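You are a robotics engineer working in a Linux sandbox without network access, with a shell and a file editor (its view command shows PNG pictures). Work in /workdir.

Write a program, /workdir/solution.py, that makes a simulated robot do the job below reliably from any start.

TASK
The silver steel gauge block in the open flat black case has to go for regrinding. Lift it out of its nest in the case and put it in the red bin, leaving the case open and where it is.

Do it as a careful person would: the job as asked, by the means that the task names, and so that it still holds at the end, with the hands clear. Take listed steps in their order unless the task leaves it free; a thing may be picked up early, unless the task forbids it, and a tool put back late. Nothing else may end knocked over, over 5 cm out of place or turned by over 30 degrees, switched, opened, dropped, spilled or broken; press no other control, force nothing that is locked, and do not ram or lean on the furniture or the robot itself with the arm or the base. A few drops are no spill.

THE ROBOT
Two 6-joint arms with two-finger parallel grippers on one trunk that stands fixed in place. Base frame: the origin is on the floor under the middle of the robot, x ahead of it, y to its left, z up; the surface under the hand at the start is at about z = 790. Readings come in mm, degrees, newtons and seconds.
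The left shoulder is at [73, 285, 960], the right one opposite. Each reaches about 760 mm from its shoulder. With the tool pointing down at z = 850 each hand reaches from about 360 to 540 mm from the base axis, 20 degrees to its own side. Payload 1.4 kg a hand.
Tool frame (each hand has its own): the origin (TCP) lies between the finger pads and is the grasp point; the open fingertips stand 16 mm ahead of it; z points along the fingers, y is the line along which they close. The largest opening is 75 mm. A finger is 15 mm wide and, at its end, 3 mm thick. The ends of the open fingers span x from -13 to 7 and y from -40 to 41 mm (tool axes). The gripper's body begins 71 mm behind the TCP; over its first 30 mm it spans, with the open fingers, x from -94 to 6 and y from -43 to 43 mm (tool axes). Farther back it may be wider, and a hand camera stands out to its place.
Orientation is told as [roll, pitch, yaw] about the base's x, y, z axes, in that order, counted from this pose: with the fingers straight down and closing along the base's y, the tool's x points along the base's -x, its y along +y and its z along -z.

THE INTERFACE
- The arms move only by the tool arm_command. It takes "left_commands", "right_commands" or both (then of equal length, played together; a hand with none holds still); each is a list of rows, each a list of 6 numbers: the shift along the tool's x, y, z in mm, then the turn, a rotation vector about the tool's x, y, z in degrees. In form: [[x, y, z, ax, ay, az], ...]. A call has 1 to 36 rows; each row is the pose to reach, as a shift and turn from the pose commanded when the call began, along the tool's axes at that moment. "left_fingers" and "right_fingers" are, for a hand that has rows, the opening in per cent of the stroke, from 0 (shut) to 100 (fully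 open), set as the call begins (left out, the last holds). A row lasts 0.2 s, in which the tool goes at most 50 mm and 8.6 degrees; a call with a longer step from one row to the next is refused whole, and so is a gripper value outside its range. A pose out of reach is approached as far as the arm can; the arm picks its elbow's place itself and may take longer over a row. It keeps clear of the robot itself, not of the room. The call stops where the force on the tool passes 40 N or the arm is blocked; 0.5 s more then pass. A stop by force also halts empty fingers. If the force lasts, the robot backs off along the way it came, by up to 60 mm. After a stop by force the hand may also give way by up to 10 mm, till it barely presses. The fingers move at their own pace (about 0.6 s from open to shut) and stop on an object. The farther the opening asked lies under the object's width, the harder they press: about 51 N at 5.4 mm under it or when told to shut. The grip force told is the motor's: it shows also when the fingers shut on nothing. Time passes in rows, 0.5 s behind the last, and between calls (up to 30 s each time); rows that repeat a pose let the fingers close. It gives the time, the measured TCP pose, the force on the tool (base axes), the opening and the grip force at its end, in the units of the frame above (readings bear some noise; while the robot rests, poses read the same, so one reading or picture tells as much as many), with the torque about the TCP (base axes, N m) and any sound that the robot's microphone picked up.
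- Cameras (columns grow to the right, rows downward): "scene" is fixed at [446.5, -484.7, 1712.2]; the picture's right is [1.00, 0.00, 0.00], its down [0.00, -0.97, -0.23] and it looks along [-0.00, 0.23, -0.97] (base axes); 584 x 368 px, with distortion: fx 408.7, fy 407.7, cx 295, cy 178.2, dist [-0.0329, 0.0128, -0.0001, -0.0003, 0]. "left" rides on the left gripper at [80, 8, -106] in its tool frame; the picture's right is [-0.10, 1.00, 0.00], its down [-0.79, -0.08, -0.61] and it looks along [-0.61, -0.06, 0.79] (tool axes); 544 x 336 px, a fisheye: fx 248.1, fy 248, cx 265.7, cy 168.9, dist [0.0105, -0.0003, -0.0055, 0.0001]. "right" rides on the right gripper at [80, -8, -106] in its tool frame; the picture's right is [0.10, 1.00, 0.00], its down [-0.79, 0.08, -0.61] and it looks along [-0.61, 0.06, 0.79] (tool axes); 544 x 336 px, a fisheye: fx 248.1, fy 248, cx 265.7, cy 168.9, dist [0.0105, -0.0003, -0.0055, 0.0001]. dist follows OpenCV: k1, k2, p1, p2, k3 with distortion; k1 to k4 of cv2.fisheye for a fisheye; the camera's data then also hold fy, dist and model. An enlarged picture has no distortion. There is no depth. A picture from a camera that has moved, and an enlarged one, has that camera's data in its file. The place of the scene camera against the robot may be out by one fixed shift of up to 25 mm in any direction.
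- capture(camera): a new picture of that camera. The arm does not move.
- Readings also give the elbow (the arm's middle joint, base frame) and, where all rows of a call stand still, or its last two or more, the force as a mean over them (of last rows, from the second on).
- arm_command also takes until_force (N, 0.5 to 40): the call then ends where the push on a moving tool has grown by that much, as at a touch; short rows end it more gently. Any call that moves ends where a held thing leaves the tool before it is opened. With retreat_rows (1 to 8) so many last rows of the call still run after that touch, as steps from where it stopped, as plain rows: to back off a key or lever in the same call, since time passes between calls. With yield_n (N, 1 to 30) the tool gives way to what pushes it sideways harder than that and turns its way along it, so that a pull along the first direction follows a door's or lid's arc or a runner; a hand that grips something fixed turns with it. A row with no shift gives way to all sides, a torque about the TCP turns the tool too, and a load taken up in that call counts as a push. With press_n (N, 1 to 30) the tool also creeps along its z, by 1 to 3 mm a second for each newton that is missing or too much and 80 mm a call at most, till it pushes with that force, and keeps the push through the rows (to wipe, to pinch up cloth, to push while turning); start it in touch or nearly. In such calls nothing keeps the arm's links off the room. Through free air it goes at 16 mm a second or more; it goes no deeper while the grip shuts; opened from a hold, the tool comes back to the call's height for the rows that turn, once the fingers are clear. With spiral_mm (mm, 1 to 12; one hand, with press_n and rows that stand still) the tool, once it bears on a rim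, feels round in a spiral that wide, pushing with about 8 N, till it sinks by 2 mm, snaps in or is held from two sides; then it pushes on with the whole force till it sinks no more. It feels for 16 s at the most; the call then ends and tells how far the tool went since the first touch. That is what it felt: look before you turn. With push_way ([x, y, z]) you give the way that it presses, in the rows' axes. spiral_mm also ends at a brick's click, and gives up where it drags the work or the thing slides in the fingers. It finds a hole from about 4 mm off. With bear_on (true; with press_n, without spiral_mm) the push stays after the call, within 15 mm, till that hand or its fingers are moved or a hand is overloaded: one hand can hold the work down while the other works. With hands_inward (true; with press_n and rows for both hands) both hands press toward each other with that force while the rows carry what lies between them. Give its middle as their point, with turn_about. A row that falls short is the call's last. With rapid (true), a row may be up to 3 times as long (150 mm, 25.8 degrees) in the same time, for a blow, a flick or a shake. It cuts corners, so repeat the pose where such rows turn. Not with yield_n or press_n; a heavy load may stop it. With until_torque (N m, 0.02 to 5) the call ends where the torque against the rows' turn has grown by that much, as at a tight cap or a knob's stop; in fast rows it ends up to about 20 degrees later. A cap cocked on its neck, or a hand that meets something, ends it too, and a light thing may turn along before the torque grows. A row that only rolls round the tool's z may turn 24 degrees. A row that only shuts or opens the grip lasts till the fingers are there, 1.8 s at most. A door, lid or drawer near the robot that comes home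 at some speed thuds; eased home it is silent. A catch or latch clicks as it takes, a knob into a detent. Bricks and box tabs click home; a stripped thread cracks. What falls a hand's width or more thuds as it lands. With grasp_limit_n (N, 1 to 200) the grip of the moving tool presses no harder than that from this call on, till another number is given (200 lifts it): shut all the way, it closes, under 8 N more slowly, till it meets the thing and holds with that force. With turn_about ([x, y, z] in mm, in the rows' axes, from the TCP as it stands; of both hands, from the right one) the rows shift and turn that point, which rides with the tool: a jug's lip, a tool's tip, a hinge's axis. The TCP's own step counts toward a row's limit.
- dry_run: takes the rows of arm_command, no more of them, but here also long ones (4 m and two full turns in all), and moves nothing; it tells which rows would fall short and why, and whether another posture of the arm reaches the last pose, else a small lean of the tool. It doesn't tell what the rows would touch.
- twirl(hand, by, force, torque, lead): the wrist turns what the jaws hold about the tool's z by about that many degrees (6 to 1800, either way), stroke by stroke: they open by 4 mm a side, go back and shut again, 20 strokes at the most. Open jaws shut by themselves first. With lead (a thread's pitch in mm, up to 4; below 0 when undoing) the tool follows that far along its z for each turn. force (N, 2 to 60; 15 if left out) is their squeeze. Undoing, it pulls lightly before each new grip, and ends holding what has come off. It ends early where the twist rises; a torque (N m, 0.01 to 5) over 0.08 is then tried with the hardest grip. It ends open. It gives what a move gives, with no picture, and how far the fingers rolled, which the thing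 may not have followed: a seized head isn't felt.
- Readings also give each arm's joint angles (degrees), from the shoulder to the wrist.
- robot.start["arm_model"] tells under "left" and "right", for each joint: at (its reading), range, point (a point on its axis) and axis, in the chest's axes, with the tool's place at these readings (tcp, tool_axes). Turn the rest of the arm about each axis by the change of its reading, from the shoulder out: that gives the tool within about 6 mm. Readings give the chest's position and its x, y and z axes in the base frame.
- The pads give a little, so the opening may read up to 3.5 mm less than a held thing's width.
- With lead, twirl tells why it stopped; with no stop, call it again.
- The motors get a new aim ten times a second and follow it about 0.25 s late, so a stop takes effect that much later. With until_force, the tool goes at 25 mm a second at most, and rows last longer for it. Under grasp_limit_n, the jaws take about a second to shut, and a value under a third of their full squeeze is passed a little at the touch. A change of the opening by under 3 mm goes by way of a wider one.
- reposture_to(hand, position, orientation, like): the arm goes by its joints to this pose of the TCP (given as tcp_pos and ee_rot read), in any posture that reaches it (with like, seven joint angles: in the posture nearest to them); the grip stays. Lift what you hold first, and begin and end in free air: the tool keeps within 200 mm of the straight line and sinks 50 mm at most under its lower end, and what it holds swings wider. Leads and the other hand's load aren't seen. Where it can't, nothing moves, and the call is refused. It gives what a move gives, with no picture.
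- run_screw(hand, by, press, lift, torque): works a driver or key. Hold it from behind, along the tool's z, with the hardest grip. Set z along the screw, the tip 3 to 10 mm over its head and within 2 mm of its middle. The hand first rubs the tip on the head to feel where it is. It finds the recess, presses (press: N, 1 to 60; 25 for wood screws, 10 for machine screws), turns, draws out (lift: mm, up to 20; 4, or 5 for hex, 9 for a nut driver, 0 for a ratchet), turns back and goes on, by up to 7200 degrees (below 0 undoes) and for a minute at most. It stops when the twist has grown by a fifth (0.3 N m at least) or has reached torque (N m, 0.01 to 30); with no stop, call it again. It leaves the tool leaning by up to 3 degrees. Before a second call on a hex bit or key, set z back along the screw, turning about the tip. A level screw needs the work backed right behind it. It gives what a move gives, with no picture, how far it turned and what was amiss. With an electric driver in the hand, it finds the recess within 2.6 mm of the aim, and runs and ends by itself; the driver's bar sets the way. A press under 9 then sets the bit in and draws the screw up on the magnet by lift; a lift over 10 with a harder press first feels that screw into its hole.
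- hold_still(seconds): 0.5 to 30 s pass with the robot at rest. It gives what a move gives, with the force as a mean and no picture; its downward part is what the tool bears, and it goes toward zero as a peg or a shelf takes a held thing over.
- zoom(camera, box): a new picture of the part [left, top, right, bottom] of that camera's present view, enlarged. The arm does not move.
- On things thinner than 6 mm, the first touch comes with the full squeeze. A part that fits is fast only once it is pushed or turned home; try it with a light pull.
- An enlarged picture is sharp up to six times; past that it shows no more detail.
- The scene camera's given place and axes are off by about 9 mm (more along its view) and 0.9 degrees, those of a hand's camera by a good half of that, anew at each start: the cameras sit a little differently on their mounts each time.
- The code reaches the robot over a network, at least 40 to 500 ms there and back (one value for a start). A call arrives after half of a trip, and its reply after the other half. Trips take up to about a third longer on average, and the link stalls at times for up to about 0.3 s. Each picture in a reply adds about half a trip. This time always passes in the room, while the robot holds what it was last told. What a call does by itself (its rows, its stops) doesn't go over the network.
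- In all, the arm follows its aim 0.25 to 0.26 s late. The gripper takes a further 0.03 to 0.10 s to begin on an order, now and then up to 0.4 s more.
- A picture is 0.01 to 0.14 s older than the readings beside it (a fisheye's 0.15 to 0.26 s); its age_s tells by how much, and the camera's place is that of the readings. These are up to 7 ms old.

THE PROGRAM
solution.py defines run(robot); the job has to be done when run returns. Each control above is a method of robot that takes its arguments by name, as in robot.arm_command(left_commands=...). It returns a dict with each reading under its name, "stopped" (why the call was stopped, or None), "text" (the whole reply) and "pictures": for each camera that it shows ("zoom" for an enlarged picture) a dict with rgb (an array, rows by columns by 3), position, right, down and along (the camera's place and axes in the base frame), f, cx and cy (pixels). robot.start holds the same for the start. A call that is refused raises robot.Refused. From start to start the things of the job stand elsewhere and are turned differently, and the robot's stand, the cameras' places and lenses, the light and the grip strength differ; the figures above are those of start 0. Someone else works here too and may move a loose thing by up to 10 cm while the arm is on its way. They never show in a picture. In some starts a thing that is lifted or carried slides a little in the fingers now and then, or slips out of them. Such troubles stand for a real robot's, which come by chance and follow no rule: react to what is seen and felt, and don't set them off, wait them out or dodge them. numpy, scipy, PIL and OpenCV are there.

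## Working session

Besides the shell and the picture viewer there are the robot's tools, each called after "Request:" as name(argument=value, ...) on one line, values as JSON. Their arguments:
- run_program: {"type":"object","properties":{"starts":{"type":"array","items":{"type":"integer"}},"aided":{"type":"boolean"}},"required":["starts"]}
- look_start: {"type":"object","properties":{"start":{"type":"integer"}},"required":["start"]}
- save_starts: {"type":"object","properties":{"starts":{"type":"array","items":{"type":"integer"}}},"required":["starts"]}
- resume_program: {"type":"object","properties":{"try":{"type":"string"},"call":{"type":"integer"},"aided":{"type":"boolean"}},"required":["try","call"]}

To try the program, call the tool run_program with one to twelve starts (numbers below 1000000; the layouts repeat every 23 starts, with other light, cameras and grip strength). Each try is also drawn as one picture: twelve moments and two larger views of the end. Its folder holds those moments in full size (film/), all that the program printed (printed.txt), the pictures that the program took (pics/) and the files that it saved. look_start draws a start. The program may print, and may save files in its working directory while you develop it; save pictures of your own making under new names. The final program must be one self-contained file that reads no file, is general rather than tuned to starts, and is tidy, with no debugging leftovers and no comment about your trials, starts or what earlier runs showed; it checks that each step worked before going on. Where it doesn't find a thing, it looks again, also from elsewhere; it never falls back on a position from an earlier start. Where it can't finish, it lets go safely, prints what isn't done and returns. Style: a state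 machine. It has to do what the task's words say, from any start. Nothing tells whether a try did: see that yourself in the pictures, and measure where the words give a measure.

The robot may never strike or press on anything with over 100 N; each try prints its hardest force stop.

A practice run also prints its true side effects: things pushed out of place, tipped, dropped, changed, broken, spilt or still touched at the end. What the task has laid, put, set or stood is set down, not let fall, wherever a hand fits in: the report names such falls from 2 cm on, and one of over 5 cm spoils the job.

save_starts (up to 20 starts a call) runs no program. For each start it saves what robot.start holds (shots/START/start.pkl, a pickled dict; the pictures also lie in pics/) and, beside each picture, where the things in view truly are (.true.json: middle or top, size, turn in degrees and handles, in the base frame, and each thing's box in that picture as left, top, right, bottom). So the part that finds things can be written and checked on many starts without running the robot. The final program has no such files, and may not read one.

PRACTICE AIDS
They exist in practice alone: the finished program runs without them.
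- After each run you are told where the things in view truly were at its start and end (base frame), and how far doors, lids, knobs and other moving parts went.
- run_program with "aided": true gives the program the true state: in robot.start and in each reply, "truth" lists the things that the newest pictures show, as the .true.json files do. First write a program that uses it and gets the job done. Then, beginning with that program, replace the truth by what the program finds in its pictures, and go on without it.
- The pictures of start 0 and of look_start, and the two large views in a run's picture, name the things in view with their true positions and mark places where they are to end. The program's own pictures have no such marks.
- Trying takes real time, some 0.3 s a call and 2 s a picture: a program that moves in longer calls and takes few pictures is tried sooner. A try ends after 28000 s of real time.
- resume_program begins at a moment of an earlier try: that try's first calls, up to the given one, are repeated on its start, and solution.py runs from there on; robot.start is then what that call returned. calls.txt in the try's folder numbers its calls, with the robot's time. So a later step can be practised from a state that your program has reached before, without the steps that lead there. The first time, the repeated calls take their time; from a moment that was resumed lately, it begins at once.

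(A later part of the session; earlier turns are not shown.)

Request:
run_program(starts=[0,1,5], aided=true)

```text
start 0: the program ran to its end; ended at 77 s after 63 calls; force stops 0; side effects: none; picture: runs/007_start0/film.png
truly, at the start (base frame, mm): gauge block middle [550.0, -118.0, 798.0], turned -90.0 degrees; rework bin top [483.0, -463.0, 794.0], turned 24.0 degrees; rework bin middle [483.0, -463.0, 852.0], turned 24.0 degrees; gauge case middle [550.0, -80.0, 796.0], turned -90.0 degrees; gauge case lid middle [612.0, -80.0, 846.0], turned to 110.0 degrees (shut 0.0, open 110.0); bit case middle [647.0, -79.0, 813.0], turned -86.0 degrees; bit case lid middle [651.0, -79.0, 805.0], turned to -0.0 degrees (shut 0.0, open 110.0); fuse pack middle [687.0, -72.0, 799.0], turned -88.0 degrees
truly, at the end (base frame, mm): gauge block middle [472.0, -436.0, 798.0], turned -157.0 degrees; rework bin top [483.0, -463.0, 794.0], turned 24.0 degrees; rework bin middle [483.0, -463.0, 852.0], turned 24.0 degrees; gauge case middle [550.0, -80.0, 796.0], turned -90.0 degrees; gauge case lid middle [612.0, -80.0, 846.0], turned to 110.0 degrees (shut 0.0, open 110.0)
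truly, parts that move: gauge case lid turns from 0 (shut) to 110 (open) degrees: 110 at the start, 110 to 110 on the way, 110 at the end; bit case lid turns from 0 (shut) to 110 (open) degrees: -0 at the start, -0 to -0 on the way, -0 at the end
   0.0 s  clear_left_arm
   2.8 s  survey
   2.8 s  view_bin
   bin [ 483.5 -481.8  791.4] [-4.2  0.9 24.1] 0.98 175 mount True [ 3.7  3.8 -2.  -0.1 -0.1  0. ]
   6.8 s  view_block
   case [571.4 -70.6 764.4] [-0.8  1.   0.4] 0.63 67
  11.5 s  view_block
   case [ 272.7 -534.5  775.7] [  1.1  -2.3 -89.3] 0.77 56
  16.9 s  view_block
   case [ 275.4 -450.2  773. ] [  4.   -5.1 -88.7] 0.83 68
  20.9 s  view_block
   case [561.9 -75.2 791.5] [-1.  -4.6  0.3] 0.93 110
   block [ 560.7 -112.4  805.3] 1.0 [-0.1  0.5  0.1  0.1  0.2  0.1]
  26.3 s  approach
   grasp 11 6.9 [ 556. -112.  813.   34.  -13.   16.]
   case [560.7 -74.  795.1] 0.97 87 [-1.2  1.2  3.6  0.9  1.5  0.2]
   block [ 559.  -111.3  809.3] 0.98 [-1.   0.1  1.  -0.  -0.2 -0.5]
   case [560.1 -76.  794.4] 1.0 87 [-0.6 -1.9 -0.8 -0.   0.5 -0.3]
   block [ 558.  -113.3  808.9] 1.0 [-0.3  0.   0.4 -0.  -0.2  0. ]
   case [557.6 -75.1 794.3] 0.99 91 [-2.5  0.9 -0.  -0.2  0.  -0.3]
   block [ 555.1 -112.5  809.1] 1.0 [-0.2 -0.2 -0.  -0.  -0.2  0.3]
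   case [555.1 -73.4 794.7] 0.97 92 [-2.5  1.7  0.4 -0.1 -0.7 -0.3]
   block [ 552.3 -111.   808.9] 1.0 [ 0.1 -0.2 -0.6  0.   0.2  0.4]
  39.8 s  grip
   case [554.3 -72.2 795. ] 0.99 90 [-0.8  1.2  0.2 -0.   0.   0.1]
   block [ 551.4 -109.8  809.3] 1.0 [-0.2 -0.1  0.1 -0.  -0.  -0. ]
   near [-0.3  0.8  1.3] [-0. -2.  2.]
   down [ 0.1  1.1 -0.9  0.1 -0.5 -0.1] [-1.9, -0.6, 1.4]
   at [ 0.1  1.1 -0.9] [-1.9, -0.6, 1.4]
      TRUTH gauge block ([550.0, -119.0, 799.0], -90.0, 0)
   gap 18.9
  45.4 s  lift
      TRUTH gauge block ([542.0, -122.0, 806.0], -90.0, 2)
  49.1 s  view_bin
   bin [ 489.5 -478.3  789.6] [-5.4 -0.5 24.3] 0.91 144 mount True [ 3.7  3.8 -2.  -0.1 -0.1  0. ]
  53.8 s  enter_bin
   release 7 23.4 [ 478. -455.  817.   -6.    4.   45.]
   bin (array([-4.3,  3.8,  2.4,  1.6,  0.5,  0.2]), 0.97, 77)
   bin (array([-2.5,  2.4, -2.1,  0.4,  0.1,  0.1]), 0.93, 52)
   bin (array([-2.7,  3. , -1.1,  0.4,  0.1,  0.6]), 0.99, 68)
      TRUTH gauge block ([472.0, -434.0, 812.0], -156.0, 44)
      TRUTH gauge block ([471.0, -435.0, 808.0], -156.0, 44)
   at [-0.8  0.   0.5] [0.7, -0.1, -0.1]
  65.9 s  release
      TRUTH gauge block ([472.0, -436.0, 798.0], -157.0, 0)
  69.9 s  verify
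   spots [(1.16, array([ 9., -4., -7.]))]
  73.6 s  finish
done: the gauge block lies in the red bin

start 1: the program ran to its end; ended at 56 s after 48 calls; force stops 0; side effects: none; picture: runs/007_start1/film.png
truly, at the start (base frame, mm): gauge block middle [600.0, -118.0, 798.0], turned -90.0 degrees; rework bin top [634.0, -375.0, 794.0], turned -2.0 degrees; rework bin middle [634.0, -375.0, 852.0], turned -2.0 degrees; gauge case middle [600.0, -80.0, 796.0], turned -90.0 degrees; gauge case lid middle [662.0, -80.0, 846.0], turned to 110.0 degrees (shut 0.0, open 110.0)
truly, at the end (base frame, mm): gauge block middle [667.0, -401.0, 798.0], turned 0.0 degrees; rework bin top [634.0, -375.0, 794.0], turned -2.0 degrees; rework bin middle [634.0, -375.0, 852.0], turned -2.0 degrees; gauge case middle [601.0, -79.0, 796.0], turned -90.0 degrees
truly, parts that move: gauge case lid turns from 0 (shut) to 110 (open) degrees: 110 at the start, 110 to 110 on the way, 110 at the end; bit case lid turns from 0 (shut) to 110 (open) degrees: -0 at the start, -0 to -0 on the way, -0 at the end
   0.0 s  clear_left_arm
   0.0 s  survey
   0.0 s  view_bin
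   bin [ 640.7 -374.7  796.6] [ 0.2 -1.1 -0.9] 1.0 170 mount True [ 5.4 -3.7 -4.5 -0.  -0.1 -0. ]
   4.3 s  view_block
   case [603.  -66.8 793.9] [ 2.3 -2.7  1.2] 0.94 101
   block [ 602.7 -104.4  805.6] 1.0 [-0.1  0.9  0.3  0.1  0.1  0.1]
   7.7 s  approach
   grasp 10 7.1 [ 598. -105.  814.   33.   -8.   17.]
   case [603.6 -70.2 793.1] 0.92 86 [ 0.6 -3.3 -0.7 -0.1  1.3  1.3]
   block [ 603.4 -108.   805.7] 1.0 [-1.  -0.2  0.8 -0.  -0.2 -0.7]
   case [603.3 -74.1 792.3] 0.99 89 [-0.3 -4.  -0.9 -0.2  0.5 -0.2]
   block [ 603.2 -111.7  805.6] 0.8 [ 0.2  0.2  0.7 -0.  -0.   0.1]
   case [602.4 -75.  792.1] 1.0 99 [-0.9 -0.9 -0.1 -0.1 -0.3 -0.3]
   block [ 601.6 -113.   805.9] 1.0 [-0.5 -0.5  0.3  0.  -0.3  0.4]
   case [601.6 -76.2 793.1] 0.98 93 [-0.8 -1.2  1.  -0.3 -0.1 -0.3]
   block [ 600.1 -114.4  806.2] 1.0 [-0.4 -0.3 -0.9  0.   0.   0.2]
  19.1 s  grip
   case [601.5 -76.6 793.6] 0.99 89 [-0.1 -0.4  0.5 -0.2 -0.4 -0.3]
   block [ 599.9 -114.9  806.4] 1.0 [ 0.2 -0.1 -0.4  0.   0.2  0.2]
   near [-0.2 -0.5  2.1] [0.9 0.8 2.2]
   down [-0.   0.  -0.7 -0.2 -0.3 -0.1] [-2.2, -0.1, 1.4]
   at [-0.   0.  -0.7] [-2.2, -0.1, 1.4]
      TRUTH gauge block ([601.0, -118.0, 799.0], -91.0, 1)
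      TRUTH gauge case ([601.0, -79.0, 796.0], -90.0, 0)
   gap 18.9
  23.6 s  lift
      TRUTH gauge block ([593.0, -121.0, 805.0], -91.0, 2)
  27.3 s  view_bin
   bin [ 641.4 -372.7  794.9] [ 0.8 -0.9 -0.2] 0.98 163 mount True [ 5.4 -3.7 -4.5 -0.  -0.1 -0. ]
  30.3 s  enter_bin
   release 11 19.3 [ 665. -392.  825.   23.    6.  -96.]
   bin (array([-0.9, -7.2,  2.8, -0.8,  0.2, -0.3]), 1.0, 73)
   bin (array([-1. , -1.4, -2. , -0.2,  0.3, -0.1]), 1.0, 70)
   bin (array([-0.5,  0.1, -1.1,  0.4, -0. ,  0. ]), 1.0, 47)
      TRUTH gauge block ([665.0, -399.0, 810.0], -3.0, 36)
      TRUTH gauge block ([665.0, -401.0, 809.0], -3.0, 36)
   at [-0.1  0.5 -1.8] [2.4, 1.3, 0.9]
  42.8 s  release
      TRUTH gauge block ([667.0, -401.0, 798.0], 0.0, 0)
  46.6 s  verify
   spots [(0.25, array([ 10.,   3., -11.]))]
  51.9 s  finish
done: the gauge block lies in the red bin

start 5: the program ran to its end; ended at 78 s after 53 calls; force stops 0; side effects: none; picture: runs/007_start5/film.png
truly, at the start (base frame, mm): gauge block middle [600.0, -118.0, 798.0], turned -90.0 degrees; rework bin top [666.0, -315.0, 794.0], turned 15.0 degrees; rework bin middle [666.0, -315.0, 852.0], turned 15.0 degrees; gauge case middle [600.0, -80.0, 796.0], turned -90.0 degrees; gauge case lid middle [662.0, -80.0, 846.0], turned to 110.0 degrees (shut 0.0, open 110.0); bit case middle [697.0, -79.0, 813.0], turned -86.0 degrees; bit case lid middle [701.0, -79.0, 805.0], turned to -0.0 degrees (shut 0.0, open 110.0)
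truly, at the end (base frame, mm): gauge block middle [716.0, -367.0, 798.0], turned -145.0 degrees; rework bin top [666.0, -315.0, 794.0], turned 15.0 degrees; rework bin middle [666.0, -315.0, 852.0], turned 15.0 degrees; gauge case middle [600.0, -80.0, 796.0], turned -90.0 degrees
truly, parts that move: gauge case lid turns from 0 (shut) to 110 (open) degrees: 110 at the start, 110 to 110 on the way, 110 at the end; bit case lid turns from 0 (shut) to 110 (open) degrees: -0 at the start, -0 to -0 on the way, -0 at the end
   0.0 s  clear_left_arm
   2.5 s  survey
   2.5 s  view_bin
   bin [ 669.9 -311.2  788.9] [ 0.7 -0.4 15.5] 0.89 153 mount True [ 8.  -0.2 -2.  -0.1 -0.1  0. ]
   7.0 s  view_block
   case [601.4 -70.5 787.1] [ 1.9 -1.3  1. ] 0.84 119
   block [ 600.9 -107.9  799.5] 1.0 [-0.   0.5  0.7  0.1 -0.2  0. ]
  10.6 s  approach
   grasp 10 7.1 [ 597. -108.  808.   32.   -8.   17.]
   case [603.4 -74.1 786.2] 0.79 74 [ 2.  -3.6 -0.9  0.1  0.5  1.2]
   block [ 602.7 -111.9  799.4] 1.0 [-1.1 -0.4  0.8 -0.  -0.2 -0.7]
   case [603.4 -77.2 786.9] 0.99 94 [ 0.  -3.1  0.6 -0.3  0.6 -0.4]
   block [ 602.2 -115.1  801.1] 1.0 [-0.4 -0.2  0.8 -0.  -0.2  0.3]
   case [603.4 -79.2 787.3] 0.98 106 [-0.  -2.   0.4 -0.3  0.2 -0.5]
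   block [ 602.  -117.3  801.2] 1.0 [ 0.1 -0.2 -0.4  0.  -0.1  0.3]
   case [603.2 -80.5 787.3] 0.97 84 [-0.2 -1.3  0.   0.1 -0.  -0.1]
   block [ 601.4 -118.6  801.1] 1.0 [-0.3  0.  -0.1 -0.  -0.1  0.2]
  28.1 s  grip
   case [602.6 -79.2 788.8] 0.98 86 [-0.6  1.4  1.4 -0.  -0.2 -0. ]
   block [ 600.5 -117.4  802.3] 1.0 [-0.2 -0.2 -0.3  0.   0.   0. ]
   near [-0.2  0.1  2.7] [ 1.1 -1.5  3.9]
   down [ -3.4  -0.5 -12.9  -0.4   0.9  -0.3] [0.4, 0.2, 1.3]
   at [-1.3  0.  -0.5] [1.3, 0.4, 1.4]
      TRUTH gauge block ([600.0, -119.0, 798.0], -90.0, 0)
   gap 18.7
  40.8 s  lift
      TRUTH gauge block ([592.0, -122.0, 805.0], -90.0, 2)
  45.3 s  view_bin
   bin [ 670.4 -311.2  788.5] [ 0.9 -0.3 15.6] 0.93 155 mount True [ 8.  -0.2 -2.  -0.1 -0.1  0. ]
  48.3 s  enter_bin
   release 19 12.3 [ 710. -361.  814.   41.  -22.   52.]
   bin (array([ 0.5, -9.2,  0.4, -1. , -0.6,  0. ]), 0.92, 76)
   bin (array([-1.7,  1.2, -0.1,  0.2,  0.3, -0. ]), 0.99, 84)
   bin None
      TRUTH gauge block ([712.0, -368.0, 807.0], -149.0, 22)
      TRUTH gauge block ([713.0, -368.0, 804.0], -149.0, 21)
   at [-0.3 -0.3 -0.5] [-7.0, 0.5, -0.5]
  62.8 s  release
      TRUTH gauge block ([716.0, -367.0, 798.0], -145.0, 0)
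  68.1 s  verify
   spots [(0.13, array([10.,  4., -6.]))]
  72.5 s  finish
done: the gauge block lies in the red bin
```

View /workdir/runs/007_start0/film.png

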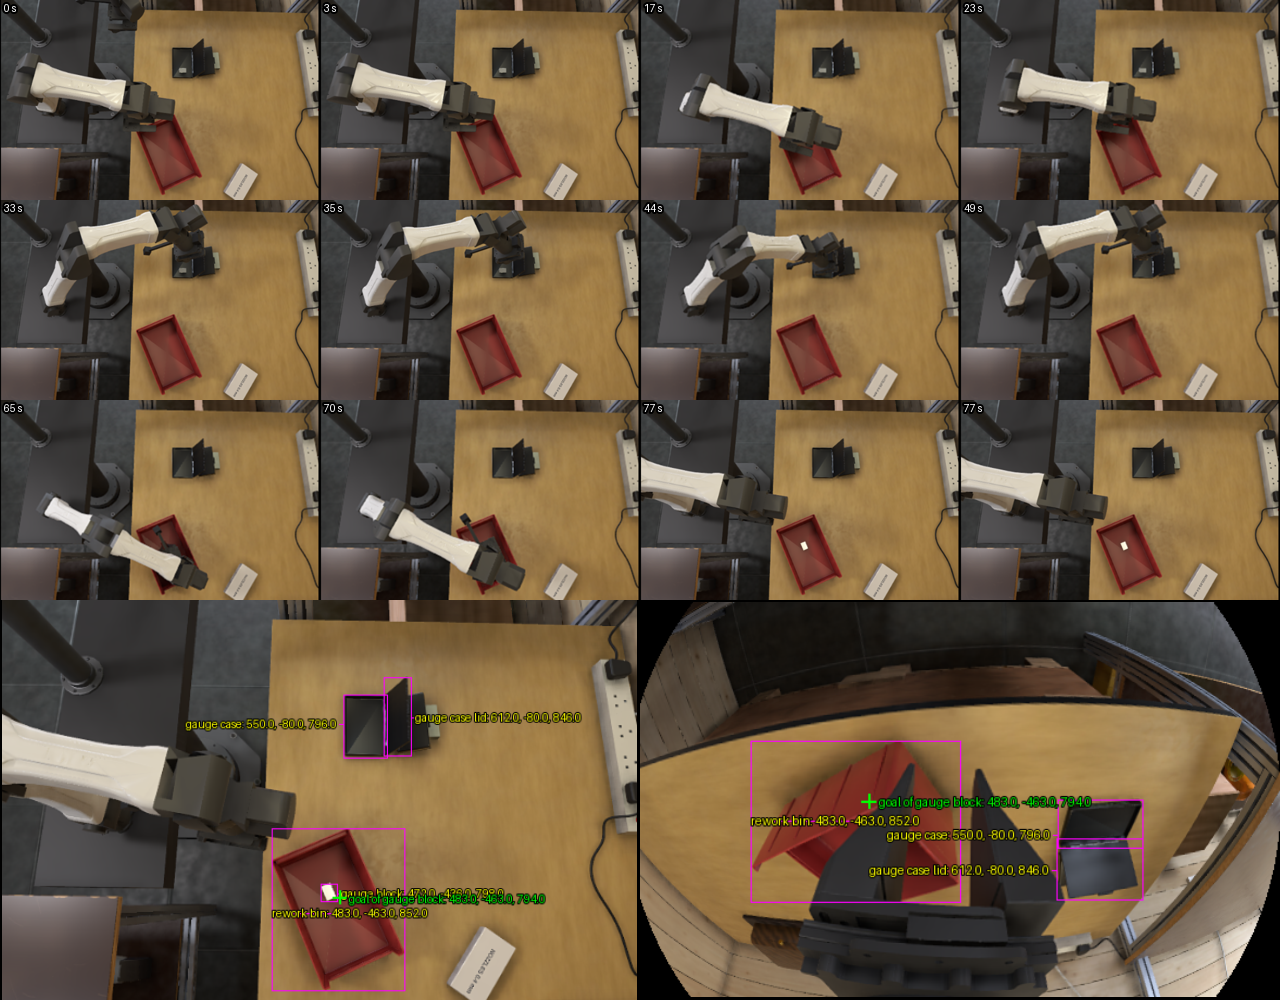

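```bash
cd /workdir && ls runs/007_start0 runs/007_start0/pics runs/007_start0/film && cat runs/007_start5/calls.txt | cut -c1-200
```

```text
runs/007_start0:
calls.txt
film
film.png
log.pkl
pics
printed.txt
solution.py

runs/007_start0/film:
00_0s.png
01_3s.png
02_17s.png
03_23s.png
04_33s.png
05_35s.png
06_44s.png
07_49s.png
08_65s.png
09_70s.png
10_77s.png
11_77s.png

runs/007_start0/pics:
000_left.json
000_left.png
000_right.json
000_right.png
000_scene.json
000_scene.png
002_scene.json
002_scene.png
004_right.json
004_right.png
007_right.json
007_right.png
008_zoom.json
008_zoom.png
009_zoom.json
009_zoom.png
012_right.json
012_right.png
013_zoom.json
013_zoom.png
014_zoom.json
014_zoom.png
015_zoom.json
015_zoom.png
017_right.json
017_right.png
018_zoom.json
018_zoom.png
020_zoom.json
020_zoom.png
021_zoom.json
021_zoom.png
023_right.json
023_right.png
024_zoom.json
024_zoom.png
028_scene.json
028_scene.png
029_right.json
029_right.png
030_zoom.json
030_zoom.png
032_scene.json
032_scene.png
033_right.json
033_right.png
034_zoom.json
034_zoom.png
036_scene.json
036_scene.png
037_right.json
037_right.png
038_zoom.json
038_zoom.png
040_right.json
040_right.png
041_zoom.json
041_zoom.png
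043_right.json
043_right.png
044_zoom.json
044_zoom.png
047_right.json
047_right.png
053_right.json
053_right.png
056_right.json
056_right.png
058_right.json
058_right.png
060_right.json
060_right.png
065_right.json
065_right.png
068_right.json
068_right.png
070_right.json
070_right.png
073_scene.json
073_scene.png
1 2.5 s arm_command
2 2.8 s capture
3 7.0 s arm_command
4 7.4 s capture
5 10.6 s arm_command
6 10.9 s capture
7 12.7 s zoom
8 15.9 s arm_command
9 18.1 s arm_command
10 18.5 s capture
11 19.1 s capture
12 19.6 s zoom
13 21.4 s arm_command
14 21.8 s capture
15 22.4 s capture
16 22.9 s zoom
17 24.8 s arm_command
18 25.1 s capture
19 25.7 s capture
20 26.2 s zoom
21 28.1 s arm_command
22 28.4 s capture
23 28.9 s zoom
24 30.3 s arm_command
25 31.6 s arm_command
26 32.8 s arm_command
27 34.1 s arm_command
28 34.5 s capture
29 35.0 s zoom
30 37.0 s arm_command
31 38.4 s arm_command
32 38.8 s capture
33 40.8 s arm_command
34 42.8 s arm_command
35 45.3 s arm_command
36 48.3 s arm_command
37 48.7 s capture
38 54.2 s arm_command
39 54.5 s capture
40 56.4 s arm_command
41 56.7 s capture
42 58.8 s arm_command
43 59.1 s capture
44 61.6 s arm_command
45 62.8 s arm_command
46 65.1 s arm_command
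47 65.5 s capture
48 68.1 s arm_command
49 68.4 s capture
50 72.5 s arm_command
51 72.8 s capture
52 77.1 s arm_command
53 77.5 s capture
```

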